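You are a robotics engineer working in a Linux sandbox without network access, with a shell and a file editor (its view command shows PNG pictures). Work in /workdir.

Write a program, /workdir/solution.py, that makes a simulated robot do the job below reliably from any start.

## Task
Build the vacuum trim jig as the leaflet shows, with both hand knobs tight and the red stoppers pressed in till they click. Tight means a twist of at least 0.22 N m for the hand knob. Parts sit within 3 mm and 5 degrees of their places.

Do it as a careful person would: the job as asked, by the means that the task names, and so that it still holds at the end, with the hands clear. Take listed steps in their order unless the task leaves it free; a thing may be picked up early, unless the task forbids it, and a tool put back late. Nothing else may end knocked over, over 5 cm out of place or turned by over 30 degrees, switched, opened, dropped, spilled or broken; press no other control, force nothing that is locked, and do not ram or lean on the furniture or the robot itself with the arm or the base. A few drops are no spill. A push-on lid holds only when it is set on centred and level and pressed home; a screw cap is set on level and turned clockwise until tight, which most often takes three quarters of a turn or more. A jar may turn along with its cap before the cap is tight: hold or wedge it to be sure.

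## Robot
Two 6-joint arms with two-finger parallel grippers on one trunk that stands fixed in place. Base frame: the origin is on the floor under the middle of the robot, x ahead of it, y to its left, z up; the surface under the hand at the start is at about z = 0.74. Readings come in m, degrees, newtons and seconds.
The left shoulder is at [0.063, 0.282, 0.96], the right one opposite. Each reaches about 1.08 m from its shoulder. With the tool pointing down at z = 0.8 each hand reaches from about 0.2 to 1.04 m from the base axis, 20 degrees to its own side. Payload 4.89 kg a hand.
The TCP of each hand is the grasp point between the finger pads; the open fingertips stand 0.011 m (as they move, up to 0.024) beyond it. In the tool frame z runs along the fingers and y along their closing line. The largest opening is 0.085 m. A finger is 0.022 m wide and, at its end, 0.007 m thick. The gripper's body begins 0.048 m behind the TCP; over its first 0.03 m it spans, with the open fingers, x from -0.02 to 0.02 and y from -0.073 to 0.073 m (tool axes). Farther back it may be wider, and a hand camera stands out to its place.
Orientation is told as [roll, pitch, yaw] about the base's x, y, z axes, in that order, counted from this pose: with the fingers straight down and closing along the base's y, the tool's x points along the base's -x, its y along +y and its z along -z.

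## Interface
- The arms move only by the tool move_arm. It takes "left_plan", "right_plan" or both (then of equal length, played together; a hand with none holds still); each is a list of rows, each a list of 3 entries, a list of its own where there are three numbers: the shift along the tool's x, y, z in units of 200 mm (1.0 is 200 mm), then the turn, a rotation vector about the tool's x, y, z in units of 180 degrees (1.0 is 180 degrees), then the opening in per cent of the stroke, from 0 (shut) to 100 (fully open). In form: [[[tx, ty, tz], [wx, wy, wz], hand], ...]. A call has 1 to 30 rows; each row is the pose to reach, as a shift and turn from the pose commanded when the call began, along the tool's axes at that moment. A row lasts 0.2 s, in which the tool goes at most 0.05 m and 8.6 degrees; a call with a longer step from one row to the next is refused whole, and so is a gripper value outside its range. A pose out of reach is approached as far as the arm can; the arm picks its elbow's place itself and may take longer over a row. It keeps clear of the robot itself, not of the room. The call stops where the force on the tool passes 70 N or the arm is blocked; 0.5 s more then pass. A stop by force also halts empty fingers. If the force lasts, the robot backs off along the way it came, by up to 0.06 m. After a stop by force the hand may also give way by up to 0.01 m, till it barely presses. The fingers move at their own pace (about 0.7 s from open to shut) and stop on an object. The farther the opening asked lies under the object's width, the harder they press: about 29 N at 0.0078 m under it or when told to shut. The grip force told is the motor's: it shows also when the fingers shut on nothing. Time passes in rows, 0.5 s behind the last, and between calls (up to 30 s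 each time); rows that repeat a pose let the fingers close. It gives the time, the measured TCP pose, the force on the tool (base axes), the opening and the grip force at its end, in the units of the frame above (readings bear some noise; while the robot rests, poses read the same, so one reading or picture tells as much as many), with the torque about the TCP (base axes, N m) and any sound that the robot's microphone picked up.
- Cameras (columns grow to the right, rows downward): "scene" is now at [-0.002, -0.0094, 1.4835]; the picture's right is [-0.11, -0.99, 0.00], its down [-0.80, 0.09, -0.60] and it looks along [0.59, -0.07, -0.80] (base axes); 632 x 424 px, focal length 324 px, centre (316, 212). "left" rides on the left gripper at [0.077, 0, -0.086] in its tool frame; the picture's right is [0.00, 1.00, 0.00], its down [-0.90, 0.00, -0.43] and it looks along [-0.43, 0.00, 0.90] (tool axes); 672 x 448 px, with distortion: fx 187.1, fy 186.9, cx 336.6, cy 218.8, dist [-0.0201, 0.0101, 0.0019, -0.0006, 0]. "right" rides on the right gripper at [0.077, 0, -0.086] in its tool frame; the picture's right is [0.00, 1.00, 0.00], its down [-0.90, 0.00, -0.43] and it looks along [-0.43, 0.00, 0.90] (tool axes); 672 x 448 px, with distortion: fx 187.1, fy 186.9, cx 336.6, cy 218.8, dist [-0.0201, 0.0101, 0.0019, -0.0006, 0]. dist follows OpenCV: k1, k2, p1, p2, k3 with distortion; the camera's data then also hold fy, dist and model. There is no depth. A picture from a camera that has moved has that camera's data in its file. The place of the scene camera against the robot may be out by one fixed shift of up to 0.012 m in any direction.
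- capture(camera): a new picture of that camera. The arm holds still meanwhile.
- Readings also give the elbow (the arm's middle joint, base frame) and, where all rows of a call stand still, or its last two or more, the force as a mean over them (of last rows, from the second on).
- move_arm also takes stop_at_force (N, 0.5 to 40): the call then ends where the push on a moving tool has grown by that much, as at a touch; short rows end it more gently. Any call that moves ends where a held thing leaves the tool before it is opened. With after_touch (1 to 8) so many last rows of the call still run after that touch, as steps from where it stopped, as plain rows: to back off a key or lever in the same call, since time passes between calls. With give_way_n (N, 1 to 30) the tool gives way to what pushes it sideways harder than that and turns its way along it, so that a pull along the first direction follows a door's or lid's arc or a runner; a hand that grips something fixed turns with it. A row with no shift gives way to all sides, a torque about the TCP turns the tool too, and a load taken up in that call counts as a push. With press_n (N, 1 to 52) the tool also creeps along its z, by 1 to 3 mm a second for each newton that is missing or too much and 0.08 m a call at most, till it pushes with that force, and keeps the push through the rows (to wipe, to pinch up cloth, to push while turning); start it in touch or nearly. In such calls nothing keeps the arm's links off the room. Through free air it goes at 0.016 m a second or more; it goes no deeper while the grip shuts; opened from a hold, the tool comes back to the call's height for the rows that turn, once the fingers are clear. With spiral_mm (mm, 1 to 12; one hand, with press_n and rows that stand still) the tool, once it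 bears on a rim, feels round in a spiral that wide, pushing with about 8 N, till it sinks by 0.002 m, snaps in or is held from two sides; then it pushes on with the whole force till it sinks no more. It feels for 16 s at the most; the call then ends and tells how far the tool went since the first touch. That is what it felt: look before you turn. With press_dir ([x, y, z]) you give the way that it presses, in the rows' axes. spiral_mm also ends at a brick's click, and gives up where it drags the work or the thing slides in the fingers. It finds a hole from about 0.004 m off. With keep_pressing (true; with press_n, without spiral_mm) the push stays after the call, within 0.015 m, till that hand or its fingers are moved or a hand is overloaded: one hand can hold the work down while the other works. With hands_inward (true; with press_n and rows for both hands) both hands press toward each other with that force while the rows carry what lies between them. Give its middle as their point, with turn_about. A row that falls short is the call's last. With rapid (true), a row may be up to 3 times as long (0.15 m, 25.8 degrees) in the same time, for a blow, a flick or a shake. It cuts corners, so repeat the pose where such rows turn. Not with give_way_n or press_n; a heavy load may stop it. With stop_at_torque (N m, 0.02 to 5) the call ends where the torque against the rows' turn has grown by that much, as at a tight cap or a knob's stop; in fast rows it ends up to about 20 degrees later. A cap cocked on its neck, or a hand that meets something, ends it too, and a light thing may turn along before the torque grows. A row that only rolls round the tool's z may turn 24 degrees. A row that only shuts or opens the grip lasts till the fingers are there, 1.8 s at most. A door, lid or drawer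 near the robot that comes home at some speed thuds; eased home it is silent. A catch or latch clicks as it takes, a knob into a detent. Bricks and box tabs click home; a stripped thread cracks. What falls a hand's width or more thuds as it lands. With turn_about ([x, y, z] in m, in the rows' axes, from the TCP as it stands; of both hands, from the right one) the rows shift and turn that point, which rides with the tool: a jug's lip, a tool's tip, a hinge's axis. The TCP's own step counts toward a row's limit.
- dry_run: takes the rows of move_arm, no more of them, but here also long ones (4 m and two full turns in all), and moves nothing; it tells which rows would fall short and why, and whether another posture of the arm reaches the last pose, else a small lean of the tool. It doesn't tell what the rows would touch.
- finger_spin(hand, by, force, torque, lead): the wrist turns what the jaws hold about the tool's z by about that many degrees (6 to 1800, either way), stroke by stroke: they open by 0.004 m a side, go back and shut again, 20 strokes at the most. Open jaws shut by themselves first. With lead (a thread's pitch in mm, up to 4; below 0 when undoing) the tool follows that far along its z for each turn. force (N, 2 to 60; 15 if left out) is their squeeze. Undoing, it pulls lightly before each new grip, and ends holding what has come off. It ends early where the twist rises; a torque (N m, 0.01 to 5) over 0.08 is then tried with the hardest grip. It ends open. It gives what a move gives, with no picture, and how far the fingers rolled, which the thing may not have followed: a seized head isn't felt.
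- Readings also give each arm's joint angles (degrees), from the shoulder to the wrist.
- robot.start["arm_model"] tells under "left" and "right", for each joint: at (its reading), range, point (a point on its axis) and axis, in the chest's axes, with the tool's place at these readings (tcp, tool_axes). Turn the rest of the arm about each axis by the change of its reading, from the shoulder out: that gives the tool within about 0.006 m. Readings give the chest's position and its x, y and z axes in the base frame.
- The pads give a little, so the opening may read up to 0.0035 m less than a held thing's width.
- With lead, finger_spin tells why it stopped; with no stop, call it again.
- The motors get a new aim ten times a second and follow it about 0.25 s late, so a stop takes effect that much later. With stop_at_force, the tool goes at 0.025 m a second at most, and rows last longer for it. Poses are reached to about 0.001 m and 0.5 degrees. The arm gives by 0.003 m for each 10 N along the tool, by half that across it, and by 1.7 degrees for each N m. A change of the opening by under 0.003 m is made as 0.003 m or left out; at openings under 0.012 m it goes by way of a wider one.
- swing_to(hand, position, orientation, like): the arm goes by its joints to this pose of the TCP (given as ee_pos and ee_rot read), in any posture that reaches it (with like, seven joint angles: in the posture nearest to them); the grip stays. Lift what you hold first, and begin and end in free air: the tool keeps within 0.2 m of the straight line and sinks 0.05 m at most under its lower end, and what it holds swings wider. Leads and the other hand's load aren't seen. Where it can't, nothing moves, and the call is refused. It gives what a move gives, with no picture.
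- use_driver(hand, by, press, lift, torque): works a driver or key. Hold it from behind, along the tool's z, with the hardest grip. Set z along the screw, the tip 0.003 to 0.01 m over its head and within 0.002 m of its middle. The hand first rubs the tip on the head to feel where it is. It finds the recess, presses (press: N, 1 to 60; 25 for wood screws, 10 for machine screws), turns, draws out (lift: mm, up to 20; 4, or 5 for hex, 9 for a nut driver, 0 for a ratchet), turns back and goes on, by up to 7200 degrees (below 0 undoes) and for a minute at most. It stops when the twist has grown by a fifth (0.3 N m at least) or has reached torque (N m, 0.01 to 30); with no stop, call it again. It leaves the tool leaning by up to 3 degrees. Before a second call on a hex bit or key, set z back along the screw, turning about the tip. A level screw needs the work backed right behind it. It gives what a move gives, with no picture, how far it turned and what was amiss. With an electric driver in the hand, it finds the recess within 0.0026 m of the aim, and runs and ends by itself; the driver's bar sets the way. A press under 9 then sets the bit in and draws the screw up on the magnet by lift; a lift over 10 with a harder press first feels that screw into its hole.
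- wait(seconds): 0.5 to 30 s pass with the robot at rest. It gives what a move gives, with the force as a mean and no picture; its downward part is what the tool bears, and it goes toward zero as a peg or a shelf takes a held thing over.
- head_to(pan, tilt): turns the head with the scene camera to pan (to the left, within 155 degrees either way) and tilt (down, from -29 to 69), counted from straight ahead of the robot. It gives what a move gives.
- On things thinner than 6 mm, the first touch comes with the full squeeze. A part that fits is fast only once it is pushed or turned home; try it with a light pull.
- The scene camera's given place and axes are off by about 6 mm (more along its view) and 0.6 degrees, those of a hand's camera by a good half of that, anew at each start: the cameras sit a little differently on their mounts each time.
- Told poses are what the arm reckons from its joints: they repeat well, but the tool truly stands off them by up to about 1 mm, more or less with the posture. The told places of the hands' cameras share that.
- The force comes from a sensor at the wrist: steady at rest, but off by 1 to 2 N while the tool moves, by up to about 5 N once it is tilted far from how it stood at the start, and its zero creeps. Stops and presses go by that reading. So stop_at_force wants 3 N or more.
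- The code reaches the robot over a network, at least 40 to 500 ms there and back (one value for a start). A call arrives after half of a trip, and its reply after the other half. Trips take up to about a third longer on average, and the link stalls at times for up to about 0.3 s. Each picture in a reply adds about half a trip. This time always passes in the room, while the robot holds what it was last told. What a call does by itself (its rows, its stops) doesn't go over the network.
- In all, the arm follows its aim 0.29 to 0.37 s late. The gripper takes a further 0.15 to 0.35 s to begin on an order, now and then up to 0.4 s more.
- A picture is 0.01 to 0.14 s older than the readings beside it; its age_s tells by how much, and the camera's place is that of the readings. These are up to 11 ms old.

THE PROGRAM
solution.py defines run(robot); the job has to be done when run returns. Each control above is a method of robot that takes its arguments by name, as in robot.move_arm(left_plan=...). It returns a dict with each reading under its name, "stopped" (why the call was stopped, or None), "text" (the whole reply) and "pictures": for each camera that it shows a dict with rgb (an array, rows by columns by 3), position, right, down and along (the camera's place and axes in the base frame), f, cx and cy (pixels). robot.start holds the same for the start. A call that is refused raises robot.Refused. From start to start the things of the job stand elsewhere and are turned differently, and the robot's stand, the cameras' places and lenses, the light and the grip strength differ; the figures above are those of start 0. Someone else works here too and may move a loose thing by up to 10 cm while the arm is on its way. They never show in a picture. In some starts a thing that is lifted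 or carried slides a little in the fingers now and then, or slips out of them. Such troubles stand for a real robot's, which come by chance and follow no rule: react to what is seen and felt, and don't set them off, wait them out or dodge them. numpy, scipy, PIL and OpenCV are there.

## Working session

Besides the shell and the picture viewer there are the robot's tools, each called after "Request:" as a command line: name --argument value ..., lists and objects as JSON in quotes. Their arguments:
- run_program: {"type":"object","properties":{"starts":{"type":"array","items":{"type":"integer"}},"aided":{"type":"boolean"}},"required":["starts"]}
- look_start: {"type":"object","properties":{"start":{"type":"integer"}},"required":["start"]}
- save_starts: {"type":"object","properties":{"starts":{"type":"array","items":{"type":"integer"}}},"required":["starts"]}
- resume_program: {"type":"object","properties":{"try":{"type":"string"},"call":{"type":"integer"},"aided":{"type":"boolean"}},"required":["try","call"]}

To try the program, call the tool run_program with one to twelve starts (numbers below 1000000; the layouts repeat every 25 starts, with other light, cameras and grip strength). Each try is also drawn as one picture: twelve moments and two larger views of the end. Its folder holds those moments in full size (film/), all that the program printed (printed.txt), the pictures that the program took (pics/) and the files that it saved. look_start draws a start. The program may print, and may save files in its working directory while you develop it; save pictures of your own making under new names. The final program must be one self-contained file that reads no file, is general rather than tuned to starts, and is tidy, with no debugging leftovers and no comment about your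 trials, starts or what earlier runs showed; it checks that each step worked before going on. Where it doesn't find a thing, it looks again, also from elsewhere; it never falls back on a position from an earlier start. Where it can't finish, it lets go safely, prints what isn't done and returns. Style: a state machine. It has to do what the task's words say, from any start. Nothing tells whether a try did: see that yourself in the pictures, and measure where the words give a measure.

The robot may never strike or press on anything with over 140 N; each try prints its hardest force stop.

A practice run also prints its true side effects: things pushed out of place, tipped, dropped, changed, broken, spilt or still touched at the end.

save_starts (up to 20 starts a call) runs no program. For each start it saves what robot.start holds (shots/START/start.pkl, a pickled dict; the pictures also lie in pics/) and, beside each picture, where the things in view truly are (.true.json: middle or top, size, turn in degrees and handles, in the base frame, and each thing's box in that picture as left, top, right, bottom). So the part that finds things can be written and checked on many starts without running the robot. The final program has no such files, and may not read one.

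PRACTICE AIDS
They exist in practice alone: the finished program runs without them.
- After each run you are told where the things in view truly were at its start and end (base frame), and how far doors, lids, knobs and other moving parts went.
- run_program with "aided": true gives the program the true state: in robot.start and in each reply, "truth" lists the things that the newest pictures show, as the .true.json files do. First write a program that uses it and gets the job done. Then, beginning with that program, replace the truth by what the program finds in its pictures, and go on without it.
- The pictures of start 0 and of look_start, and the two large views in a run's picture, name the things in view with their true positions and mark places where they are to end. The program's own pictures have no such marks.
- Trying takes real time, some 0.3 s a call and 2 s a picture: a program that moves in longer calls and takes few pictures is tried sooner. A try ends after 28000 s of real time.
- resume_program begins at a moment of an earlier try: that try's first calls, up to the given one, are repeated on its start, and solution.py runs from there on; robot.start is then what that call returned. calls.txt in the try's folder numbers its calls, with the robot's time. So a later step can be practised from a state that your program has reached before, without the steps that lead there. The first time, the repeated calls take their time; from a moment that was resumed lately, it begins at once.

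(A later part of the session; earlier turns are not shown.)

```bash
cd /workdir; cat src/e_view.py src/f_find.py
```

```text
# ---------------------------------------------------------------- pictures

HUES = {'red': (-20, 17, 0.35), 'brown': (17, 51, 0.2), 'board': (42, 63, 0.22), 'wood': (48, 92, 0.17),
        'brass': (66, 110, 0.35), 'yellow': (68, 110, 0.38), 'green': (125, 175, 0.22)}


def ramp(value, low, high):
    return np.clip((value - low) / (high - low), 0, 1)


def likeness(colour, rgb):
    """How well pixels, scaled so that the bench is 1, agree with a material's colour: from 0 to 1."""
    red, green, blue = np.moveaxis(np.log(np.maximum(rgb, 0) + 0.08), -1, 0)
    light, depth = (red + green + blue) / 3, np.hypot(red - green, green - blue)
    if colour == 'black':
        return ramp(light, 0, -0.5) * ramp(depth + 0.25 * np.minimum(light, 0), 0.2, 0.08)
    if colour == 'steel':
        return ramp(depth + 0.15 * np.minimum(light, 0), 0.36, 0.16) * ramp(light, -1.2, -0.7)
    if colour == 'grey':
        return ramp(depth, 0.26, 0.12)
    if colour == 'white':
        return ramp(np.minimum(np.minimum(red, green), blue), 0.05, 0.45)
    hue = np.degrees(np.arctan2(green - blue, red - green))
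    low, high, least = HUES[colour]
    least = least * (1 - 0.55 * ramp(light, 0.3, 0.6))
    return ramp(hue, low - 4, low + 4) * ramp(hue, high + 4, high - 4) * ramp(depth, 0.7 * least, 1.3 * least)


def worth_of(colour, rgb, strange):
    """What pixels say for a part of a colour: much where they agree with it and nothing else explains them."""
    alike = likeness(colour, rgb)
    if colour == 'steel':
        return strange * (0.2 + 0.55 * alike * ramp(rgb.mean(-1), 0.7, 1.3)) - 0.6 * (1 - alike) * (1 - strange)
    against, favour = {'wood': (0.3, 0.05), 'black': (0.5, 0.45)}.get(colour, (0.6, 0.6))
    return favour * alike * strange - against * (1 - alike)


def edge_field(image, scale):
    """Edge strength from 0 to 1 as a vector at twice the edge normal's angle, in two channels."""
    dx, dy = (cv2.Sobel(image, cv2.CV_32F, *order, scale=1 / 8) for order in ((1, 0), (0, 1)))
    xx, yy, xy = (dx * dx).sum(-1), (dy * dy).sum(-1), (dx * dy).sum(-1)
    return np.dstack([xx - yy, 2 * xy]) / (xx + yy + scale ** 2)[..., None]


def read(image, pixels, mode=cv2.INTER_LINEAR):
    return cv2.remap(image, np.float32(pixels), None, mode, borderMode=cv2.BORDER_REPLICATE)


def doubled(along):
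    """The edge field that edges with these directions in the picture would give."""
    x, y = np.moveaxis(unit(along), -1, 0)
    return np.stack([y * y - x * x, -2 * x * y], -1)


class Camera:
    """What stays the same from picture to picture: a camera's place on its hand and its colour of the bench."""

    def __init__(self):
        self.mount = CAMERA_MOUNT.copy()
        self.white = np.full(3, 128, np.float32)

    def balance(self, views, points):
        """Takes the commonest colour at these points of the bench as neutral."""
        samples = []
        for view in views:
            pixels = view.project(points)
            samples.append(view.sample(pixels[None])[0][view.shows(pixels)] * self.white)
        samples = np.concatenate(samples) + 1
        samples = samples[samples[:, 1] > 0.5 * np.median(samples[:, 1])]
        tints = np.diff(np.log(samples), axis=1)
        tint = np.zeros(2)
        for width in (0.25, 0.2, 0.15, 0.1, 0.07, 0.05, 0.05):
            near = np.linalg.norm(tints - tint, axis=1) < width
            tint = np.median(tints[near], axis=0) if near.any() else tint
        self.white = np.float32(np.median(samples[near] if near.any() else samples, axis=0))


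class View:
    """One picture, and where it was taken from."""

    def __init__(self, picture, camera, width=None):
        self.rgb, self.camera = picture['rgb'], camera
        told = pose(picture['position'], np.array([picture[k] for k in ('right', 'down', 'along')]).T)
        told[:3, :3] = from_rotvec(rotvec(told[:3, :3]))
        self.tool = told @ inverse(CAMERA_MOUNT)
        self.focal = np.array([picture['f'], picture.get('fy', picture['f'])])
        self.centre = np.array([picture['cx'], picture['cy']])
        self.distortion = picture.get('dist', np.zeros(5))
        self.width = width
        self.known_edges = self.strange = None
        self.mask_fingers()

    @property
    def place(self):
        return self.tool @ self.camera.mount

    @property
    def eye(self):
        return self.place[:3, 3]

    @cached_property
    def smooth(self):
        return cv2.GaussianBlur(self.rgb.astype(np.float32), (0, 0), 0.6)

    def mask_fingers(self):
        hidden = np.zeros(self.rgb.shape[:2], np.uint8)
        for corners in [] if self.width is None else finger_hulls(self.width):
            local = apply(inverse(self.camera.mount), corners)
            pixels = local[:, :2] / np.maximum(local[:, 2:], 0.004) * self.focal + self.centre
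            cv2.fillConvexPoly(hidden, cv2.convexHull(np.rint(pixels).astype(np.int32)), 1)
        self.open = np.pad(cv2.dilate(hidden, np.ones((5, 5), np.uint8))[3:-3, 3:-3] == 0, 3)

    def project(self, points):
        local = apply(inverse(self.place), points)
        depth = np.maximum(local[..., 2], 0.2 * np.hypot(local[..., 0], local[..., 1]) + 1e-6)
        x, y = local[..., 0] / depth, local[..., 1] / depth
        k1, k2, p1, p2, _ = self.distortion
        r = x * x + y * y
        gain = 1 + r * (k1 + k2 * r)
        bent = np.stack([x * gain + 2 * p1 * x * y + p2 * (r + 2 * x * x),
                         y * gain + 2 * p2 * x * y + p1 * (r + 2 * y * y)], -1)
        return bent * self.focal + self.centre

    def shows(self, pixels):
        column, row = (np.clip(np.rint(pixels[..., k]), 0, self.open.shape[1 - k] - 1).astype(int) for k in (0, 1))
        return self.open[row, column]

    def sees(self, points, others=()):
        seen = self.shows(self.project(points))
        seen[seen] = ~hidden_by(others, points[seen], self.eye)
        return seen

    def sample(self, pixels, mode=cv2.INTER_LINEAR):
        return read(self.smooth, pixels, mode) / self.camera.white

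    def discounting(self, known):
        """This view, with maps of the edges that known things make and of the pixels that they don't explain."""
        view, rgb = copy(self), self.smooth / self.camera.white
        view.known_edges = np.zeros((*self.open.shape, 2), np.float32)
        usual, bare = np.zeros(self.open.shape, np.float32), self.open.copy()
        for thing in known:
            if not self.shows(self.project(apply(thing.pose, thing.shape.edges[:, :3]))).any():
                continue
            points, along, _ = visible_edges(self, thing, [t for t in known if t is not thing])
            pixels, half = self.project(points), along * thing.shape.spacing * MM / 2
            ends = np.stack([self.project(points - half), self.project(points + half)], 1)
            for (a, b), direction in zip(np.rint(ends).astype(int).tolist(), doubled(ends[:, 1] - pixels).tolist()):
                cv2.line(view.known_edges, a, b, direction, 4)
            cover = self.cover([apply(thing.pose, piece) for piece in thing.shape.pieces])
            bare &= cv2.erode(cover, np.ones((5, 5), np.uint8)) == 0
            inside = cv2.dilate(cover, np.ones((5, 5), np.uint8)) > 0
            for colour in set(thing.shape.colours) - {None}:
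                usual[inside] = np.maximum(usual[inside], likeness(colour, rgb[inside]))
            usual[self.cover([apply(thing.pose, outline) for outline in thing.shape.prints]) > 0] = 2
        light = np.log(rgb.mean(2) + 0.08)
        grey = np.float32(likeness('grey', rgb) * bare)
        level = cv2.GaussianBlur(light * grey, (0, 0), 20) / (cv2.GaussianBlur(grey, (0, 0), 20) + 1e-3)
        view.strange = np.float32(1 - np.maximum(usual, grey * ramp(np.abs(light - level + 0.04), 0.36, 0.16)))
        return view

    def cover(self, hulls):
        """A mask of the pixels that convex bodies cover."""
        mask = np.zeros(self.rgb.shape[:2], np.uint8)
        for corners in hulls:
            pixels = self.project(np.r_[corners, (corners + np.roll(corners, 1, 0)) / 2])
            cv2.fillConvexPoly(mask, cv2.convexHull(np.rint(pixels).astype(np.int32)), 1)
        return mask


class Thing:
    """A part or a piece of the bench's furniture, and where it is."""

    def __init__(self, kind, T):
        self.kind, self.shape, self.pose = kind, SHAPES[kind], T

    @property
    def middle(self):
        return apply(self.pose, self.shape.middle)

    @property
    def corners(self):
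        return apply(self.pose, self.shape.corners)

    def touches(self, point, margin):
        local = apply(inverse(self.pose), point)[:, None]
        return any(np.maximum(normals @ local - high, low - normals @ local).max() < margin
                   for normals, low, high in self.shape.solids)


def clearance(hull, poses, things, enough=0.015):
    """For each piece of a hull and each of its poses: how far it is from the things and the bench, up to enough."""
    least = np.zeros((hull.corners.shape[1], len(poses)))
    for first in range(0, len(poses), 1000):
        batch, part = poses[first:first + 1000], least[:, first:first + 1000]
        extent = hull.corners @ np.float32(batch[:, :3, :3]).transpose(2, 1, 0).reshape(3, -1)
        low, high = (bound.reshape(-1, 3, len(batch)) + batch[:, :3, 3].T for bound in (extent.min(0), extent.max(0)))
        part[:] = np.minimum(low[:, 2] - TABLE, enough)
        for thing in things:
            corners = thing.corners[..., None]
            near = ((low < corners.max(0) + enough) & (high > corners.min(0) - enough)).all(1).any(0)
            if near.any():
                part[:, near] = np.minimum(part[:, near], thing.shape.hull.distance(hull, inverse(thing.pose) @ batch[near]))
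    return least


def hidden_by(things, points, eye):
    """Whether any of the things lies between the points and the eye."""
    hidden = np.zeros(len(points), bool)
    sights = unit(points - eye)
    for thing in things:
        towards = thing.middle - eye
        near = np.flatnonzero((sights @ towards) ** 2 > towards @ towards - thing.shape.radius ** 2)
        if len(near):
            back = inverse(thing.pose)
            hidden[near] |= thing.shape.hides(apply(back, points[near]), apply(back, eye))
    return hidden


# ---------------------------------------------------------------- fitting shapes to pictures

def visible_edges(view, thing, others):
    """Points on the edges that a view shows of a thing, their directions, and the lengths they stand for."""
    T = thing.pose
    points, along, length = (a[0] for a in thing.shape.outline(apply(inverse(T), view.eye)[None]))
    points, along = apply(T, points), along @ T[:3, :3].T
    seen = length > 0
    seen[seen] = view.sees(points[seen], others)
    return points[seen], along[seen], length[seen]


def edge_offsets(view, thing, reach, others=()):
    """Looks across each visible edge of a thing, by reach pixels, for the edge in the picture.

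    Gives a row for each edge point: the point, how its offset grows as it moves (pixels per m),
    the offset, how clear the edge is there, and the length that the point stands for.
    """
    points, along, length = visible_edges(view, thing, others)
    if not len(points):
        return np.zeros((0, 9))
    pixels = view.project(points)
    rates = (view.project(points[:, None] + np.eye(3) * 1e-4) - pixels[:, None]) / 1e-4
    tangent = np.einsum('ni,nij->nj', along, rates)
    span = np.minimum(np.linalg.norm(tangent, axis=1) * length / 3, 1.5)
    tangent = unit(tangent)
    normal = tangent[:, ::-1] * (1, -1)
    span *= view.shows(pixels + 2 * normal) & view.shows(pixels - 2 * normal)
    if view.known_edges is not None:
        known = read(view.known_edges, pixels[None], cv2.INTER_NEAREST)[0]
        span *= ramp((known * doubled(tangent)).sum(1), 0.85, 0.4)
    steps = np.arange(-np.ceil(reach * 2) - 3, np.ceil(reach * 2) + 4) / 2
    line = pixels[:, None] + steps[:, None] * normal[:, None]
    before, after = (view.sample(line + side * tangent[:, None], cv2.INTER_CUBIC) for side in (-0.6, 0.6))
    profile = (before + after) / 2
    slope = np.linalg.norm(profile[:, 2:] - profile[:, :-2], axis=2)
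    skew = np.linalg.norm(after - before, axis=2)[:, 2:-2] / 1.2
    left, middle, right = slope[:, :-2], slope[:, 1:-1], slope[:, 2:]
    clear = np.maximum(middle ** 2 - 1.5 * skew ** 2, 0) / (middle ** 2 + 0.05 ** 2)
    clear *= (middle >= left) & (middle >= right)
    pick = np.arange(len(points)), (clear * middle ** 0.3 * np.exp(-(steps[2:-2] / reach) ** 2)).argmax(1)
    bend = np.maximum(2 * middle[pick] - left[pick] - right[pick], 1e-6)
    offset = steps[2:-2][pick[1]] + np.clip((right[pick] - left[pick]) / bend / 4, -0.25, 0.25)
    return np.c_[points, np.einsum('nij,nj->ni', rates, normal), offset, clear[pick], span]


def levers(rows, about):
    """How the offsets of edge points grow with a shift and a turn about a point."""
    return np.c_[rows[:, 3:6], np.cross(rows[:, :3] - about, rows[:, 3:6])]


def robust_step(J, rows, reach, prior, pull=0):
    """Least squares that lets go of stray edges; prior and pull draw the answer to where it is expected."""
    offset, step = rows[:, 6], np.zeros(J.shape[1])
    for _ in range(4):
        weight = rows[:, 7] * rows[:, 8] / (1 + ((offset - J @ step) / (0.35 * reach)) ** 2) ** 2
        step = np.linalg.solve(J.T @ (J * weight[:, None]) + prior, J.T @ (weight * offset) + pull)
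    return step


def twisted(T, twist, about):
    R = from_rotvec(twist[3:])
    return pose(R @ (T[:3, 3] - about) + about + twist[:3], R @ T[:3, :3])


def spread(shift, degrees):
    """Expected errors of a pose along and about three axes."""
    return np.r_[np.broadcast_to(shift, 3), np.radians(np.broadcast_to(degrees, 3))]


FLAT = spread((0.02, 0.02, 1e-5), (0.001, 0.001, 10))
FREE = spread(0.01, 20)
WIDE, NEAR = (7, 5, 3.5, 2.5, 1.8, 1.4), (3.5, 2.5, 1.8, 1.4, 1.4)


def refine(views, group, errors, reaches, others=(), axes=np.eye(3)):
    """Moves a group of things as one body till their edges lie on those in the pictures."""
    turned = np.kron(np.eye(2), axes)
    prior, total = turned @ np.diag(errors ** -2.0) @ turned.T, np.zeros(6)
    for reach in reaches:
        about = group[0].middle
        rows = np.concatenate([edge_offsets(view, thing, reach, [t for t in (*group, *others) if t is not thing])
                               for view in views for thing in group])
        step = robust_step(levers(rows, about), rows, reach, prior, -prior @ total)
        total += step
        for thing in group:
            thing.pose = twisted(thing.pose, step, about)


def calibrate(views, things, reaches):
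    """Finds where the cameras truly sit on the hands, together with things that lie flat on the bench."""
    cameras = list(dict.fromkeys(view.camera for view in views))
    prior = np.diag(np.concatenate([FLAT] * len(things) + [spread(0.006, 0.3)] * len(cameras)) ** -2.0)
    for reach in reaches:
        blocks, jacobians = [], []
        for view in views:
            for k, thing in enumerate(things):
                rows = edge_offsets(view, thing, reach, [t for t in things if t is not thing])
                J = np.zeros((len(rows), len(things) + len(cameras), 6))
                J[:, k] = levers(rows, thing.middle)
                J[:, len(things) + cameras.index(view.camera)] = (
                    -levers(rows, view.eye) @ np.kron(np.eye(2), view.place[:3, :3]))
                blocks.append(rows)
                jacobians.append(J.reshape(len(rows), len(prior)))
        steps = robust_step(np.concatenate(jacobians), np.concatenate(blocks), reach, prior).reshape(-1, 6)
        for thing, step in zip(things, steps):
            thing.pose = twisted(thing.pose, step, thing.middle)
        for camera, step in zip(cameras, steps[len(things):]):
            camera.mount = camera.mount @ pose(step[:3], from_rotvec(step[3:]))
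    for view in views:
        view.mask_fingers()


class Rating:
    """How well pictures bear out a thing at its pose: the shares of its edges and its colour that they show."""

    def __init__(self, views, thing, others=()):
        found = agreed = self.length = self.area = self.evidence = 0.0
        shape = thing.shape
        for view in views:
            rows = edge_offsets(view, thing, 1.4, others)
            pixels = view.project(rows[:, :3])
            crowd = np.exp(-((pixels[:, None] - pixels) ** 2).sum(-1) / 4) @ rows[:, 8] * 0.85
            length = rows[:, 8] / np.maximum(crowd, 1)
            found += length @ (rows[:, 7] * np.exp(-rows[:, 6] ** 2))
            self.length += length.sum()
            points = apply(thing.pose, shape.faces[:, :3])
            area = shape.showing(apply(inverse(thing.pose), view.eye)[None])[0]
            area[area > 0] *= view.sees(points[area > 0], others)
            area *= (view.focal[0] / np.linalg.norm(points - view.eye, axis=1) / 3) ** 2
            for colour in set(shape.colours[area > 0]):
                mine = (shape.colours == colour) & (area > 0)
                pixels = view.project(points[mine])[None]
                rgb, strange = view.sample(pixels)[0], 1 if view.strange is None else read(view.strange, pixels)[0]
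                agreed += area[mine] @ likeness(colour, rgb)
                self.evidence += area[mine] @ worth_of(colour, rgb, np.maximum(strange, 0))
            self.area += area.sum()
        self.edges = found / max(self.length, 1)
        self.colour = agreed / max(self.area, 1)
        self.evidence += found - 0.3 * self.length
        self.borne_out = self.edges + 0.5 * self.colour > 0.88


# ---------------------------------------------------------------- finding large parts

def grid(frame, xs, ys, z):
    return apply(frame, np.stack([*np.meshgrid(xs, ys), np.full((len(ys), len(xs)), z)], -1))


class Region:
    """A rectangle of the bench, in the frame of a pose on its top."""

    def __init__(self, frame, x_range, y_range):
        self.frame, self.x_range, self.y_range = frame, x_range, y_range

    def points(self, pitch, z=0.0):
        return grid(self.frame, np.arange(*self.x_range, pitch), np.arange(*self.y_range, pitch), z)


def peaks(score, count, apart):
    """Rows and columns of the highest local maxima."""
    top = (score == ndimage.maximum_filter(score, 2 * apart + 1)) & (score > 0)
    return np.argwhere(top)[np.argsort(-score[top])[:count]]


def flat_candidates(views, kind, rest, level, region, count, others):
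    """Poses where a part's face at a level over the bench shows alike in all views; rest is how it lies."""
    pitch, shape = 0.003, SHAPES[kind]
    edges, faces = apply(rest, shape.edges[:, :3]), apply(rest, shape.faces[:, :3])
    on_edge = np.abs(edges[:, 2] - level) < MM
    on_face = (np.abs(faces[:, 2] - level) < MM) & (shape.faces[:, 3:6] @ rest[2, :3] > 0.9) & shape.colours.astype(bool)
    names, counts = np.unique(shape.colours[on_face], return_counts=True)
    colour = names[counts.argmax()]
    on_face &= shape.colours == colour
    points = region.points(pitch, level)
    field, weights = np.zeros(points.shape, np.float32), np.zeros(points.shape[:2], np.float32)
    for view in views:
        steep = unit(view.eye - points)[..., 2]
        pixels = view.project(points)
        weight = view.shows(pixels) * ramp(steep, 0.3, 1) ** 2
        image = view.sample(pixels)
        field += weight[..., None] * np.dstack([edge_field(image, 0.08), likeness(colour, image) - 0.7])
        weights += weight
    field /= weights[..., None] + 0.02
    half = int(np.linalg.norm(edges[on_edge, :2], axis=1).max() / pitch) + 3
    field = np.pad(field, ((half, half), (half, half), (0, 0)))
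    best, best_yaw = np.full(weights.shape, -np.inf), np.zeros(weights.shape)
    for yaw in np.arange(0, 180, min(75 / half, 5)):
        R = turn('z', yaw)
        template = np.zeros((2 * half + 1, 2 * half + 1, 3), np.float32)
        column, row = np.rint((edges[on_edge] @ R.T)[:, :2] / pitch + half).astype(int).T
        along = (shape.edges[on_edge, 3:6] @ (R @ rest[:3, :3]).T)[:, :2]
        share = shape.edges[on_edge, 6:] / shape.edges[on_edge, 6].sum()
        np.add.at(template[..., :2], (row, column), doubled(along) * share)
        column, row = np.rint((faces[on_face] @ R.T)[:, :2] / pitch + half).astype(int).T
        np.add.at(template[..., 2], (row, column), 0.7 / on_face.sum())
        score = cv2.matchTemplate(field, cv2.GaussianBlur(template, (0, 0), 0.6), cv2.TM_CCORR)
        best_yaw[score > best] = yaw
        best = np.maximum(best, score)
    for thing in others:
        best[thing.shape.hides(apply(inverse(thing.pose), points - (level - 0.01) * UP), np.array([0, 0, 1.0]))] = -1
    return [pose(points[row, column] - level * UP, region.frame[:3, :3] @ turn('z', best_yaw[row, column])) @ rest
            for row, column in peaks(best, count, 6)]


def nearest_views(views, thing, count):
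    """The views that show most of a thing."""
    points = apply(thing.pose, thing.shape.edges[::4, :3])
    worth = [(view.sees(points) / np.linalg.norm(points - view.eye, axis=1) ** 2).sum() for view in views]
    return [views[k] for k in np.argsort(worth)[::-1][:count]]


def find_flat(views, kinds, rest, level, region, count, others):
    """Rated guesses at parts of one outline, of any of these kinds and turned either way, the best first."""
    guesses = []
    for T in flat_candidates(views, kinds[0], rest, level, region, count, others):
        first = Thing(kinds[0], T)
        mine = nearest_views(views, first, 6)
        refine(mine, [first], FLAT, (4, 2.5, 1.8), others)
        for kind in kinds:
            for flip in (0, 180):
                thing = Thing(kind, twisted(first.pose, np.r_[0, 0, 0, 0, 0, np.radians(flip)], first.middle))
                refine(mine, [thing], FLAT, (1.8, 1.4), others)
                guesses.append((Rating(mine, thing, others), thing))
    return sorted(guesses, key=lambda guess: -guess[0].evidence)


LARGE = ((['rack'], 0, 19), (['long wall'], 0, 63), (['nest'], 0, 12), (['gasket'], 14, 18), (['crown'], 0, 22),
         (['plain wall', 'baffle', 'hose wall'], 0, 55))    # kinds of one outline, height of their foot and of their top face


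def find_large(views, wanted, known, region):
    """The wanted large parts, a kind for each, as far as the views show them."""
    found = []
    for kinds, foot, level in LARGE:
        mine = [kind for kind in wanted if kind in kinds]
        places = []
        for rating, thing in find_flat(views, sorted(set(mine)), pose((0, 0, foot * MM)), level * MM, region,
                                       len(mine) + 2, known + found) if mine else ():
            if rating.borne_out:
                place = next((p for p in places if any(t.touches(thing.middle, 0.004) or gap(t.pose, thing.pose)[0] < 0.012
                                                       for _, t in p.values())), None)
                if place is None:
                    places.append(place := {})
                place.setdefault(thing.kind, (rating.evidence + 1e4, thing))
        worth = np.array([[place.get(kind, [0])[0] for kind in mine] for place in places]).reshape(len(places), len(mine))
        found += [places[row][mine[column]][1] for row, column in zip(*linear_sum_assignment(-worth)) if worth[row, column]]
    return found


def find_leaflet(view, bench):
    """The leaflet's stand behind the base, as the pose whose page is brightest against what lies round it."""
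    rim = SHAPES['leaflet'].edges[::4, :3]
    page = SHAPES['leaflet'].edges[:, :3].mean(0)
    best = bench @ pose((0, 0.3, 0))
    for step, counts in ((0.02, (14, 6, 4)), (0.008, (4, 4, 3)), (0.003, (4, 4, 3))):
        poses = np.array([best @ flat_pose(x * step, y * step, 0, yaw * step * 250)
                          for x, y, yaw in product(*(range(-n, n + 1) for n in counts))])
        inside, outside = (np.einsum('hij,nj->hni', poses[:, :3, :3], page + (1 + k * (3 * step + 0.015)) * (rim - page))
                           + poses[:, None, :3, 3] for k in (-1, 1))
        within, without = view.project(inside), view.project(outside)
        whiter = likeness('white', view.sample(within)) - likeness('white', view.sample(without))
        best = poses[(whiter * view.shows(within) * view.shows(without)).sum(1).argmax()]
    return Thing('leaflet', best)
```

```bash
cd /workdir; cat src/h_plan.py src/i_arm.py src/y_dev.py src/x5.py src/x4.py
```

```text
# ---------------------------------------------------------------- how to hold and move a part

LEAST_GAP, WIDEST_GAP = 0.003, 0.007    # between an open finger and the part
KNOB_SWING = 0.056                      # the opening at which the fingers swing round a knob's bar
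ROUND = ('ball', 'bushing', 'stopper', 'ring', 'dowel')
HALF_TURN = ('knob', 'baffle', 'plain wall', 'gasket', 'crown')


def faces(width, half, low, high, turns=(0,), places=(0,), frame=np.eye(4)):
    """Opposite faces that the fingers can take, square to y (mm): their length, bottom and top, and places on them."""
    return width, half, low, high, places, [frame @ pose(R=turn('z', degrees)) for degrees in turns]


GRIP_FACES = {
    'ball': [faces(16, 0, 14, 24)],
    'bushing': [faces(24, 0, 15.5, 24)],
    'stopper': [faces(18, 0, 9, 21)],
    'ring': [faces(22, 0, 0, 10)],
    'dowel': [faces(10, 0, 13, 34)],
    'knob': [faces(12, 18, 17, 30, places=(-12, 0, 12)), faces(44, 3, 14, 30, [90]),
             faces(30, 6, -5, 5, [0, 180], frame=pose((0, 0, 0.015), turn('x', 90)))],
    'long wall': [faces(16, 110, 33, 63, [0, 180], (-80, -60, -40, -20, 0, 20, 40, 60, 80))],
    'hose wall': [faces(15, 48, 30, 55, [90, 270], (-28, -22, 0, 22, 28))],
    'baffle': [faces(15, 48, 37, 55, [90])],
    'plain wall': [faces(15, 48, 30, 55, [90], (-28, -22, 0, 22, 28))],
    'gasket': [faces(16, 66, 0, 4, [0, 180], (-51, -38, -24, 0, 24, 38, 51), pose((0, 0.052, 0)))],
    'nest': [faces(42, 38, 12, 28, [0, 180])],
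    'crown': [faces(42, 38, 0, 22)],
}


def symmetric(kind, T, any_turn=False):
    """All poses in which a part lies just as it does at this one."""
    turns = range(0, 360, 15 if kind in ROUND or any_turn else 180 if kind in HALF_TURN else 360)
    poses = [T @ pose(R=turn('z', degrees)) for degrees in turns]
    if kind in TWO_ENDED:
        poses += [S @ pose(2 * SHAPES[kind].middle, turn('x', 180)) for S in poses]
    return np.array(poses)


class Grasps:
    """Ways to hold a part at one width: poses of the tool on the part, and how poor a hold each of them gives."""

    def __init__(self, kind, width, tools, costs):
        self.width = width
        self.hull, self.wanted = hand_hull(width + 0.001, width + 2 * LEAST_GAP)
        keep = (SHAPES[kind].hull.distance(self.hull, tools) >= self.wanted).all(0)
        self.tools, self.cost = tools[keep], costs[keep]


def pad_depth(points, width):
    """How far points, given in the tool's frame, lie within the outline of the pads."""
    beyond = points[:, 2] - fingertip(width)
    return np.minimum(0.011 - np.abs(points[:, 0]), np.minimum(-beyond, beyond + 0.036))


@cache
def face_grasps(kind):
    """All grasps that lay the pads flat on faces of a part."""
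    groups = []
    for width, half, low, high, places, frames in GRIP_FACES[kind]:
        face = np.array([(u, 0, z) for u in np.arange(-half, half + 1, 2) for z in np.arange(low + 0.5, high)]) * MM
        tilts = range(-165, 181, 15) if kind in SMALL else range(-50, 51, 10)
        tools = np.array([pose((place * MM, 0, (low + high) / 2 * MM), turn('y', tilt) @ FINGERS_DOWN)
                          @ pose((aside * MM, 0, depth * MM - fingertip(width * MM)))
                          for tilt, place, aside, depth
                          in product(tilts, places, range(-9, 10, 3) if half < 10 else [0], range(0, 17, 2))])
        weights = np.array([ramp(pad_depth(apply(back, face), width * MM), 0, 0.003) for back in inverse(tools)])
        share = weights.sum(1) / weights.sum(1).max()
        lever = weights @ face[:, 0] / (weights.sum(1) + 1e-9)
        costs = (4 * (1 - share) ** 2 + (lever / 0.04) ** 2)[share > 0.3]
        groups.append(Grasps(kind, width * MM, np.concatenate([frame @ tools[share > 0.3] for frame in frames]),
                             np.tile(costs, len(frames))))
    return groups


def pinches(thing):
    """Grasps from above on whatever of a part lies opposite, for parts whose faces the fingers can't get at."""
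    points, found = apply(thing.pose, thing.shape.faces[:, :3]), {}
    for bearing, lean, aside, depth in product(range(0, 360, 15), (-30, -15, 0, 15, 30), (-6, 0, 6), range(-3, 10, 3)):
        tool = pose(thing.middle, turn('z', bearing) @ turn('y', lean) @ FINGERS_DOWN) @ pose((aside * MM, 0, (depth - 24) * MM))
        local = apply(inverse(tool), points)
        local = local[pad_depth(local, 0.02) > 0]
        if len(local) > 10:
            ends = [local[side * local[:, 1] > (side * local[:, 1]).max() - 0.001].mean(0) for side in (-1, 1)]
            slant, span = angle_between(ends[1] - ends[0], (0, 1, 0)), np.ptp(local[:, 1])
            if slant < 22 and span > 0.008 and pad_depth(np.array(ends), 0.02).min() > 0.002:
                width = np.ceil(span / 0.003) * 0.003
                tool = tool @ pose((0, np.mean(ends, 0)[1], 0.024 - fingertip(width)))
                off = np.linalg.norm(np.cross(apply(inverse(tool), thing.middle) - ends[0], unit(ends[1] - ends[0])))
                found.setdefault(width, []).append((inverse(thing.pose) @ tool, (slant / 12) ** 2 + (off / 0.008) ** 2))
    return [Grasps(thing.kind, width, *map(np.array, zip(*ways))) for width, ways in found.items()]


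def backed_off(tool, distance):
    """The tool drawn back as nearly straight up as the planes of its pads allow."""
    return shifted(tool, distance * unit(UP - tool[2, 1] * tool[:3, 1]))


def hand_room(arm, hull, wanted, tools, obstacles):
    """The room that hand and wrist have to spare at each of the tool's poses."""
    room = (clearance(hull, tools, obstacles) - wanted).min(0)
    for joints in arm.kinematics.wrist_joints(arm.kinematics.stance(tools)):
        poses = np.tile(np.eye(4), (len(tools), 1, 1))
        poses[:, :3, 3] = joints
        room = np.minimum(room, clearance(WRIST_HOUSING, poses, obstacles)[0])
    return room


def strain(arm, grasps, tools, obstacles, lift):
    """How awkward each of the tool's poses is for an arm; infinite where it can't be taken, or lifted from there."""
    stance = arm.kinematics.stance(tools)
    slack = np.minimum(arm.kinematics.slack(stance), arm.kinematics.slack(stance + (0, 0, lift, 0, 0, 0)))
    tilt = np.degrees(np.arccos(np.clip(-tools[:, 2, 2], -1, 1)))
    usable = (slack > 0) & (tools[:, 2, 3] + fingertip(grasps.width) * tools[:, 2, 2] - 0.011 * np.abs(tools[:, 2, 0]) > TABLE)
    room = np.zeros(len(tools))
    room[usable] = hand_room(arm, grasps.hull, grasps.wanted, tools[usable], obstacles)
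    cost = ((tilt / 42) ** 2 + 10 * tools[:, 2, 1] ** 2 + (stance[:, 5] / 165) ** 6 + 0.1 * (stance[:, 5] / 90) ** 2
            + ramp(slack, 0.015, 0) + 1.5 * ramp(room, 0.005, 0.0008) ** 3)
    return np.where(room > 0.0008, cost, np.inf)


def stroke_strain(arm, grasps, tools, axis, obstacles):
    """How awkward it is to screw a knob down by half turns that begin at each of the tool's poses."""
    wide = copy(grasps)
    wide.hull, wide.wanted = hand_hull(grasps.width, KNOB_SWING)
    cost = (np.degrees(np.arccos(np.clip(-tools[:, 2, 2], -1, 1))) / 12) ** 2
    cost[(arm.kinematics.stance(tools)[:, 5] < 14) | (np.abs(tools[:, 2, 1]) > 0.01) | (grasps.width > 0.02)] = np.inf
    for degrees in range(0, 181, 20):
        usable = np.isfinite(cost)
        turned = turned_about(np.eye(4), axis, -degrees) @ tools[usable]
        cost[usable] += strain(arm, wide, turned, obstacles, 0.007) / 10
    return cost


class Stop:
    """A place where a part is taken up or set down: for each arm and grasp, its best pose there and the cost."""

    def __init__(self, groups, poses, extras, arms, obstacles, screwed=False):
        self.ways = [(arm, grasps, k) for arm in arms for grasps in groups for k in range(len(grasps.tools))]
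        costs = []
        for arm, grasps in product(arms, groups):
            upward = np.einsum('pi,gij->jpg', poses[:, 2, :3], grasps.tools[:, :3, :3])
            row, column = np.nonzero((upward[2] < -0.44) & (np.abs(upward[1]) < 0.6))
            costs.append(np.full(upward.shape[1:], np.inf))
            tools = poses[row] @ grasps.tools[column]
            cost = strain(arm, grasps, tools, obstacles, 0.025 if screwed else 0.05) + grasps.cost[column] / 2
            for stud in np.unique(poses[:, :3, 3], axis=0) if screwed else ():
                mine = np.isfinite(cost) & (poses[row, :3, 3] == stud).all(1)
                cost[mine] += stroke_strain(arm, grasps, tools[mine], stud, obstacles)
            costs[-1][row, column] = cost
        costs = np.concatenate(costs, 1) + np.reshape(extras, (-1, 1))
        self.poses, self.best, self.cost = poses, costs.argmin(0), costs.min(0)


class Transfer:
    """The best way to take a part from one stop to another in one grasp."""

    def __init__(self, source, target):
        costs = source.cost + target.cost
        k = costs.argmin()
        self.cost = costs[k]
        self.arm, self.grasps, row = source.ways[k]
        self.grasp = self.grasps.tools[row]
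        self.start, self.end, self.choice = source.poses[source.best[k]], target.poses[target.best[k]], target.best[k]


def resting_poses(kind):
    """The poses in which a part lies still on the bench, over the origin, and how unsafe each is."""
    poses, risks, shape = [], [], SHAPES[kind]
    for tilt in RESTING_TILTS.get(kind, (0,)):
        for yaw in range(0, 360 if tilt % 180 or kind not in HALF_TURN else 180, 360 if kind in ROUND and not tilt % 180 else 30):
            R = turn('z', yaw) @ turn('x', tilt)
            poses.append(pose(-R @ shape.middle * (1, 1, 0) - (shape.corners @ R[2]).min() * UP, R))
            risks.append({'ball': 2, 'dowel': 1}.get(kind, 0) * (tilt == 0))
    return poses, risks


def free_spots(kind, region, obstacles, arms, count):
    """Places on the bench with much room for a part, far enough apart and in easy reach."""
    points = region.points(0.02).reshape(-1, 3)
    probe = Hull([np.array([[0, 0, 0.004], [0, 0, 0.05]])], SIDES)
    room = np.min([thing.shape.hull.distance(probe, inverse(thing.pose) @ np.array([pose(p) for p in points]))[0]
                   for thing in obstacles], axis=0)
    far = np.array([np.linalg.norm((points - arm.kinematics.shoulder)[:, :2], axis=1) for arm in arms])
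    spots = []
    for distance in (*far, far.max(0)) * count:
        worth = np.minimum(room, SHAPES[kind].radius + 0.06) - 0.25 * np.maximum(distance - 0.62, 0)
        spots.append(points[worth.argmax()])
        room = np.where(np.linalg.norm(points - spots[-1], axis=1) < 0.07, 0, room)
    return spots


def relay_transfer(kind, source, target, arms, obstacles, region):
    """The first leg of the best way to the target on which the part is set down and taken anew, and its whole cost."""
    arrivals, departures = [], []
    for spot in free_spots(kind, region, obstacles, arms, 2):
        for T, risk in zip(*resting_poses(kind)):
            T = shifted(T, spot)
            if min(t.shape.hull.distance(SHAPES[kind].hull, inverse(t.pose) @ T[None]).min() for t in obstacles) > 0.012:
                departures.append(Stop(face_grasps(kind), symmetric(kind, T), 1 + risk, arms, obstacles))
                arrivals.append(departures[-1])
                if kind in ROUND and abs(T[2, 2]) < 0.9:
                    level = pose(T[:3, 3] * (1, 1, 0) + (TABLE + 0.018) * UP, turn('z', yaw_of(T)) @ turn('x', 90))
                    poses = np.r_[symmetric(kind, T), symmetric(kind, level)]
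                    arrivals[-1] = Stop(face_grasps(kind), poses, np.repeat([1, 3], len(poses) // 2), arms, obstacles)
    onward = np.array([(stop.cost + target.cost).min() for stop in departures])
    between = np.array([[(a.cost + b.cost).min() for b in arrivals] for a in departures])
    for _ in range(2 if arrivals else 0):
        onward = np.minimum(onward, (between + onward).min(1))
    legs = [(Transfer(source, stop), rest) for stop, rest in zip(arrivals, onward)]
    return min(((leg, leg.cost + rest) for leg, rest in legs), key=lambda way: way[1], default=(None, np.inf))


def pinch_transfer(thing, arms, obstacles, region):
    """The best way to pinch a part as it lies and to put it down, lying just so, where there is room."""
    groups, foot = pinches(thing), thing.corners[:, 2].min()
    centred = shifted(thing.pose, (0.002 - foot) * UP - thing.middle * (1, 1, 0))
    poses = [flat_pose(*spot, yaw) @ centred for spot in free_spots(thing.kind, region, obstacles, arms, 1)
             for yaw in range(0, 360, 45)]
    stops = [Stop(groups, np.array(options), 0, arms, obstacles) for options in ([thing.pose], poses) if groups]
    return Transfer(*stops) if stops else None


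# ---------------------------------------------------------------- moving an arm

STROKE = 0.085
BRISK, GENTLE, SLOW, CREEP = (0.08, 18), (0.05, 12), (0.005, 2), (0.0015, 1)    # m and degrees a row


def between(A, B, share):
    return pose(A[:3, 3] + share * (B[:3, 3] - A[:3, 3]), A[:3, :3] @ from_rotvec(share * rotvec(A[:3, :3].T @ B[:3, :3])))


def paced(path, pace):
    """Rows along a path that start and end gently."""
    effort = np.r_[0, np.cumsum([max(np.divide(gap(a, b), pace)) for a, b in pairwise(path)])]
    shares = np.linspace(0, 1, int(1.5 * effort[-1]) + 2)[1:-1]
    marks = np.interp(shares ** 2 * (3 - 2 * shares) * effort[-1], effort, np.arange(len(path)))
    return [between(path[int(mark)], path[int(mark) + 1], mark % 1) for mark in marks] + [path[-1]]


class Arm:
    """One arm with its camera, the pose and opening that it was last told, and what it holds."""

    def __init__(self, robot, hand):
        self.robot, self.hand, self.reading = robot, hand, robot.start
        self.kinematics, self.camera = Kinematics(hand, robot.start), Camera()
        self.aim, self.opening = self.tool, STROKE
        self.load = self.hold = None
        self.home = self.kinematics.tool(np.array([95 * self.kinematics.side, 0.3, TABLE + 0.31, 0, 0, 0]))

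    @property
    def tool(self):
        turned = Rotation.from_euler('xyz', self.reading[self.hand + '_ee_rot'], degrees=True)
        return pose(self.reading[self.hand + '_ee_pos'], turned.as_matrix() @ FINGERS_DOWN)

    @property
    def width(self):
        return self.reading[self.hand + '_width']

    @property
    def force(self):
        return np.array(self.reading[self.hand + '_ft_force'])

    @property
    def torque(self):
        return np.array(self.reading[self.hand + '_torque'])

    def play(self, poses, **options):
        """Moves through the poses, one a row; gives the reason if the arm stopped short."""
        for first in range(0, len(poses), 30):
            chunk = np.array(poses[first:first + 30])
            rows = [[(step[:3, 3] / 0.2).tolist(), (rotvec(step[:3, :3]) / np.pi).tolist(), 100 * self.opening / STROKE]
                    for step in inverse(self.aim) @ chunk]
            self.reading = self.robot.move_arm(**{self.hand + '_plan': rows}, **options)
            stopped = self.reading['stopped'] or ('out of reach' if 'out of reach' in self.reading['text'] else None)
            drifted = 'rapid' in options and max(np.divide(gap(self.tool, chunk[-1]), (0.001, 0.6))) > 1
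            self.aim = self.tool if stopped or drifted or 'press_n' in options else chunk[-1]
            note('   play', self.hand[0], len(rows), options, 'off', (self.tool - chunk[-1])[:3, 3] * 1e3, 'F', self.force, 'w %.1f' % (self.width * 1e3), (self.reading['stopped'] or '').replace('the force on the tool changed by as much as was asked', 'FORCE').split('; the commanded')[0], extra(self.reading))  #D
            if self.load:
                self.load.pose = self.tool @ self.hold
            if stopped:
                return stopped
        return None

    def move(self, goal, pace=GENTLE):
        """Goes straight to a pose through free air."""
        return self.play(paced([self.aim, goal], pace), rapid=True)

    def feel(self, goal, pace, force):
        """Goes straight and evenly towards a pose; gives the reason if it was stopped on the way."""
        count = int(max(np.divide(gap(self.aim, goal), pace))) + 1
        return self.play([between(self.aim, goal, (k + 1) / count) for k in range(count)], stop_at_force=force)

    def settle(self, goal, points):
        """Goes to a pose so closely that these points of the load stand right over their places.

        The arm makes no step under a millimetre, so it comes up to the pose again and again till it lands well.
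        """
        points, middle = apply(self.hold, points), apply(self.hold, np.mean(points, 0))
        self.move(goal)
        for count in range(1, 14):
            miss = np.linalg.norm((apply(goal, points) - apply(self.tool, points))[:, :2], axis=1).max()
            note('   settle %d %.2f' % (count, miss * 1e3))  #D
            if miss < (0.3 + 0.025 * count) * MM:
                return
            error = np.r_[(apply(goal, middle) - apply(self.tool, middle))[:2], 0, 0, 0,
                          rotvec(goal[:3, :3] @ self.tool[:3, :3].T)[2]]
            aim = twisted(self.aim, error / min(count, 3), apply(self.tool, middle))
            away = twisted(aim, spread((0.002, 0.002, 0.003), (0, 0, 1.2)), aim[:3, 3])
            self.play([away, away, aim])

    def lower(self, way, pace, force):
        """Feels straight down by a way; gives the reason if it was stopped."""
        return self.feel(shifted(self.aim, -way * UP), pace, force)

    def grip(self, opening):
        self.opening = float(np.clip(opening, 0, STROKE))
        self.play([self.aim])

    def look(self):
        view = View(self.robot.capture(camera=self.hand)['pictures'][self.hand], self.camera, self.width)
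        if self.load:
            self.load.pose = view.tool @ self.hold
        return view

    def room(self, tools, obstacles):
        """The room that hand and load have to spare at each of the tool's poses."""
        width = round(self.width, 3)
        room = hand_room(self, *hand_hull(width, width if self.load else max(width, self.opening)), tools, obstacles)
        return np.minimum(room, clearance(self.load.shape.hull, tools @ self.hold, obstacles).min(0)) if self.load else room

    def within_reach(self, stances):
        """The poses of stances, each drawn in or pushed out as far as the arm needs to take it."""
        shifts = np.outer(sorted(np.arange(-150, 151) * 0.002, key=abs), (0, 1, 0, 0, 0, 0))
        first = (self.kinematics.slack(stances[:, None] + shifts) >= -0.002).argmax(1)
        return np.array([self.kinematics.tool(stance) for stance in stances + shifts[first]])

    def route(self, goal, obstacles):
        """The legs of a way to a pose: up, across and down, as low as clears the obstacles."""
        start, end = (self.kinematics.stance(T) for T in (self.aim, goal))
        shares = np.linspace(0, 1, int(max(gap(self.aim, goal)[0] / 0.015, np.abs(end - start).max() / 6)) + 3)[:, None]
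        line = np.array([self.kinematics.tool(stance) for stance in start + shares * (end - start)])
        line[:, :3, 3] = self.aim[:3, 3] + shares * (goal[:3, 3] - self.aim[:3, 3])
        line = self.kinematics.stance(line)
        ways = []
        for height in max(TABLE + 0.095, min(start[2], end[2])) + np.arange(0, 0.24, 0.015):
            raised = line.copy()
            raised[:, 2] = np.maximum(line[:, 2], height)
            across = self.within_reach(raised)
            ways.append((min(self.room(across, obstacles).min(), 0.007) - 0.002 * height, raised, across))
            if ways[-1][0] >= 0.007 - 0.002 * height:
                break
        _, raised, across = max(ways, key=lambda way: way[0])
        up, down = (self.within_reach(np.linspace(a, b, 12)) for a, b in ((start, raised[0]), (raised[-1], end)))
        note('  route %.3f room %.1f' % (raised[:, 2].max(), 1e3 * self.room(across, obstacles).min()), end)  #D
        return [leg for leg in ([self.aim, *up[1:]], across, [*down[:-1], goal]) if max(gap(leg[0], leg[-1])) > 1e-4]

    def travel(self, goal, obstacles):
        """Goes to a pose over the obstacles; gives the reason if it was stopped on the way."""
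        calls = [[]]
        for leg in self.route(goal, obstacles):
            rows = paced(leg, GENTLE if self.load else BRISK)
            if len(calls[-1]) + len(rows) > 30:
                calls.append([])
            calls[-1] += rows
        return next(filter(None, (self.play(rows, rapid=True) for rows in calls if rows)), None)

    def viewpoint(self, point, height, slant, obstacles, spins=range(-150, 151, 30), earlier=()):
        """Cost and pose of the best view of a point, slant degrees off the fingers' line, unlike the earlier views."""
        way = point - self.kinematics.shoulder
        pan = np.degrees(np.arctan2(way[1], way[0])) + 9 * self.kinematics.side
        tools, costs = [], []
        for lean, spin, rise in product((-24, -12, 0, 12, 24, 36), spins, (0, 0.03, 0.07, 0.15)):
            R = turn('z', pan) @ turn('y', -lean) @ turn('z', spin) @ FINGERS_DOWN
            sight, offset = R @ turn('y', -slant)[:, 2], R @ CAMERA_MOUNT[:3, 3]
            eye = point + sight * (height + rise + offset[2] - point[2]) / sight[2]
            tools.append(pose(eye - offset, R))
            alike = max((ramp(angle_between(eye - point, view.eye - point), 45, 0) for view in earlier), default=0)
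            costs.append(abs(lean) / 40 + rise / 0.05 + 3 * alike + 2 * ramp(sight[2], -0.8, -0.5))
        tools, stances = np.array(tools), self.kinematics.stance(np.array(tools))
        costs = np.array(costs) + np.abs(stances[:, 5] - self.kinematics.stance(self.aim)[5]) / 400
        around = point + np.r_[np.eye(3), -np.eye(3)[:2]] * 0.008
        others = [thing for thing in obstacles if not thing.touches(point, 0.002)]
        usable = np.flatnonzero(self.kinematics.slack(stances) > 0)
        usable = usable[self.room(tools[usable], obstacles) > 0.006]
        hidden = [hidden_by(others, around, (tools[k] @ CAMERA_MOUNT)[:3, 3]).mean() for k in usable]
        return min(zip(costs[usable] + 6 * np.array(hidden), tools[usable]), key=lambda way: way[0], default=(np.inf, None))


# ---------------------------------------------------------------- development harness
import builtins, pickle, time, glob, os, traceback, resource
np.set_printoptions(precision=2, suppress=True, linewidth=200)
_log = open('log.txt', 'w'); _t0 = time.time(); _P = [None]
def note(*a):
    builtins.print('%6.1f' % (_P[0].clock if _P[0] else 0), *a, file=_log, flush=True)
_KNOWN = ('clock', 'left_', 'right_', 'chest', 'head pan', 'truth')
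def extra(r):
    return ' / '.join(l for l in r['text'].split('\n') if l.strip() and not l.startswith(_KNOWN) and 'joints allow' not in l and l != r['stopped'])[:400]
class Proxy:
    def __init__(s, robot):
        s.r = robot; s.start = robot.start; s.Refused = robot.Refused; s.calls = 0; s.clock = robot.start['clock']; s.truth = robot.start.get('truth'); s.pics = 0
    def __getattr__(s, name):
        f = getattr(s.r, name)
        def call(**k):
            s.calls += 1; r = f(**k); s.clock = r.get('clock', s.clock); s.truth = r.get('truth') or s.truth
            return r
        return call
class _Pickler(pickle.Pickler):
    def persistent_id(s, o):
        if isinstance(o, type) and globals().get(o.__name__) is o and o.__module__ == Thing.__module__: return ('class', o.__name__)
        if isinstance(o, Shape): return ('shape', [k for k in SHAPES if SHAPES[k] is o][0])
        if isinstance(o, Proxy): return ('robot', 0)
        if isinstance(o, np.ndarray) and o.dtype == np.float32 and o.shape[:2] == (448, 672): return ('none', 0)
class _Unpickler(pickle.Unpickler):
    def persistent_load(s, p):
        return globals()[p[1]] if p[0] == 'class' else SHAPES[p[1]] if p[0] == 'shape' else _P[0] if p[0] == 'robot' else None
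def dump(o, f):
    with open(f, 'wb') as h: _Pickler(h).dump(o)
def undump(f):
    import gc
    o = _Unpickler(open(f, 'rb')).load()
    for v in gc.get_objects():
        if isinstance(v, View) and v.__dict__.get('smooth', 0) is None: del v.__dict__['smooth']
    return o
def checkpoint(job, state):
    p = _P[0]; note('== %s call %d real %.0f cpu %.0f mem %.0f' % (state.__name__, p.calls, time.time() - _t0, time.process_time(), resource.getrusage(0).ru_maxrss / 1e3), getattr(job.part, 'kind', ''))
    if state.__name__ in SAVE_AT: dump((job, state.__name__, p.calls), 'state_%04d_%.1f.pkl' % (p.calls, p.clock))
def keep(tag, views, things):
    p = _P[0]; dump((views, things), 'see_%04d_%s.pkl' % (p.calls, tag))
SAVE_AT = ('choose', 'seat', 'tighten', 'press')
def run(robot):
    p = _P[0] = Proxy(robot)
    try:
        if p.clock > 0:
            start = os.getcwd().split('_start')[-1]
            note('resume', os.getcwd(), p.clock); f = min(sorted(glob.glob('/workdir/runs/*_start%s/state_*.pkl' % start))[::-1], key=lambda f: abs(float(f[:-4].split('_')[-1]) - p.clock))
            job, name, p.calls = undump(f); note('resumed', f)
            if abs(float(f[:-4].split('_')[-1]) - p.clock) > 1:
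                for a in job.arms: a.reading = p.start; a.aim = a.tool
            if 'patch' in globals(): name = patch(job) or name
            job.run(getattr(job, name))
        else:
            job = Job(p)
            job.run(job.find_base)
    except Exception:
        note(traceback.format_exc()); print(traceback.format_exc()[-700:])
_choose=Job.choose
def choose(self):
    if self.open_seats and self.open_seats[0][0].kind==STOP_AT: return None
    return _choose(self)
Job.choose=choose
STOP_AT='gasket'
def patch(job):
    if not hasattr(job,'seats'): job.seats={}
    def new(step): return next(s for s in LEAFLET if s.kind==step.kind)
    def seat(step,T): return None if T is None else min(new(step).seats,key=lambda S:gap(S,T)[0])
    job.open_seats=[(new(s),seat(s,T)) for s,T in job.open_seats]
    if job.step: job.seat_taken=seat(job.step,job.seat_taken); job.step=new(job.step)
    for a in job.arms:
        home=a.kinematics.tool(np.array([95*a.kinematics.side,0.3,1.05,0,0,0.]))
        if gap(home,a.home)[0]>0.01:
            a.home=home
            if a is not job.arm: a.travel(a.home,job.obstacles())
STOP_AT='none'
IN_HAND=spread((0.002,0.0003,0.002),(0.5,0.5,0.5))
def aim(self):
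    arm, part, step = self.arm, self.part, self.step
    for x,y,sp in [(0,0,0),(0.7,0,0),(-0.7,0,0),(0,0.7,0),(0,-0.7,0),(1.4,0,0),(-1.4,0,0),(0,1.4,0),(0,-1.4,0),(2,0,1),(0,2,1),(0,0,1)]:
        view = arm.look(); self.check_hold(view); goal = self.goal = self.sight_seat(view)
        arm.settle(self.tool_for(shifted(goal,np.array([x,y,0])*MM), step.entry + 0.002), step.guides)
        w=lambda: (part.pose[:3,3]-goal[:3,3])*1e3
        a=w(); free=arm.force[2]
        arm.lower(0.007, CREEP, 4); b=w()
        arm.play([arm.aim]*3,press_n=6,**({'spiral_mm':3} if sp else {})); c=w(); f=arm.force; t=extra(arm.reading)
        arm.play([shifted(arm.aim,0.005*UP)]*2)
        note('Q',(x,y,sp),a,b,c,f,'pull %.1f'%(arm.force[2]-free),t)
        if arm.force[2]-free<-3: self.stroke(-90,8)
        arm.move(shifted(arm.aim,0.008*UP),SLOW)
        if arm.force[2]-free<-3: return None
Job.aim=aim
_patch=patch
def patch(job):
    _patch(job); a=job.arm; a.hold=inverse(job.transfer.grasp)
```

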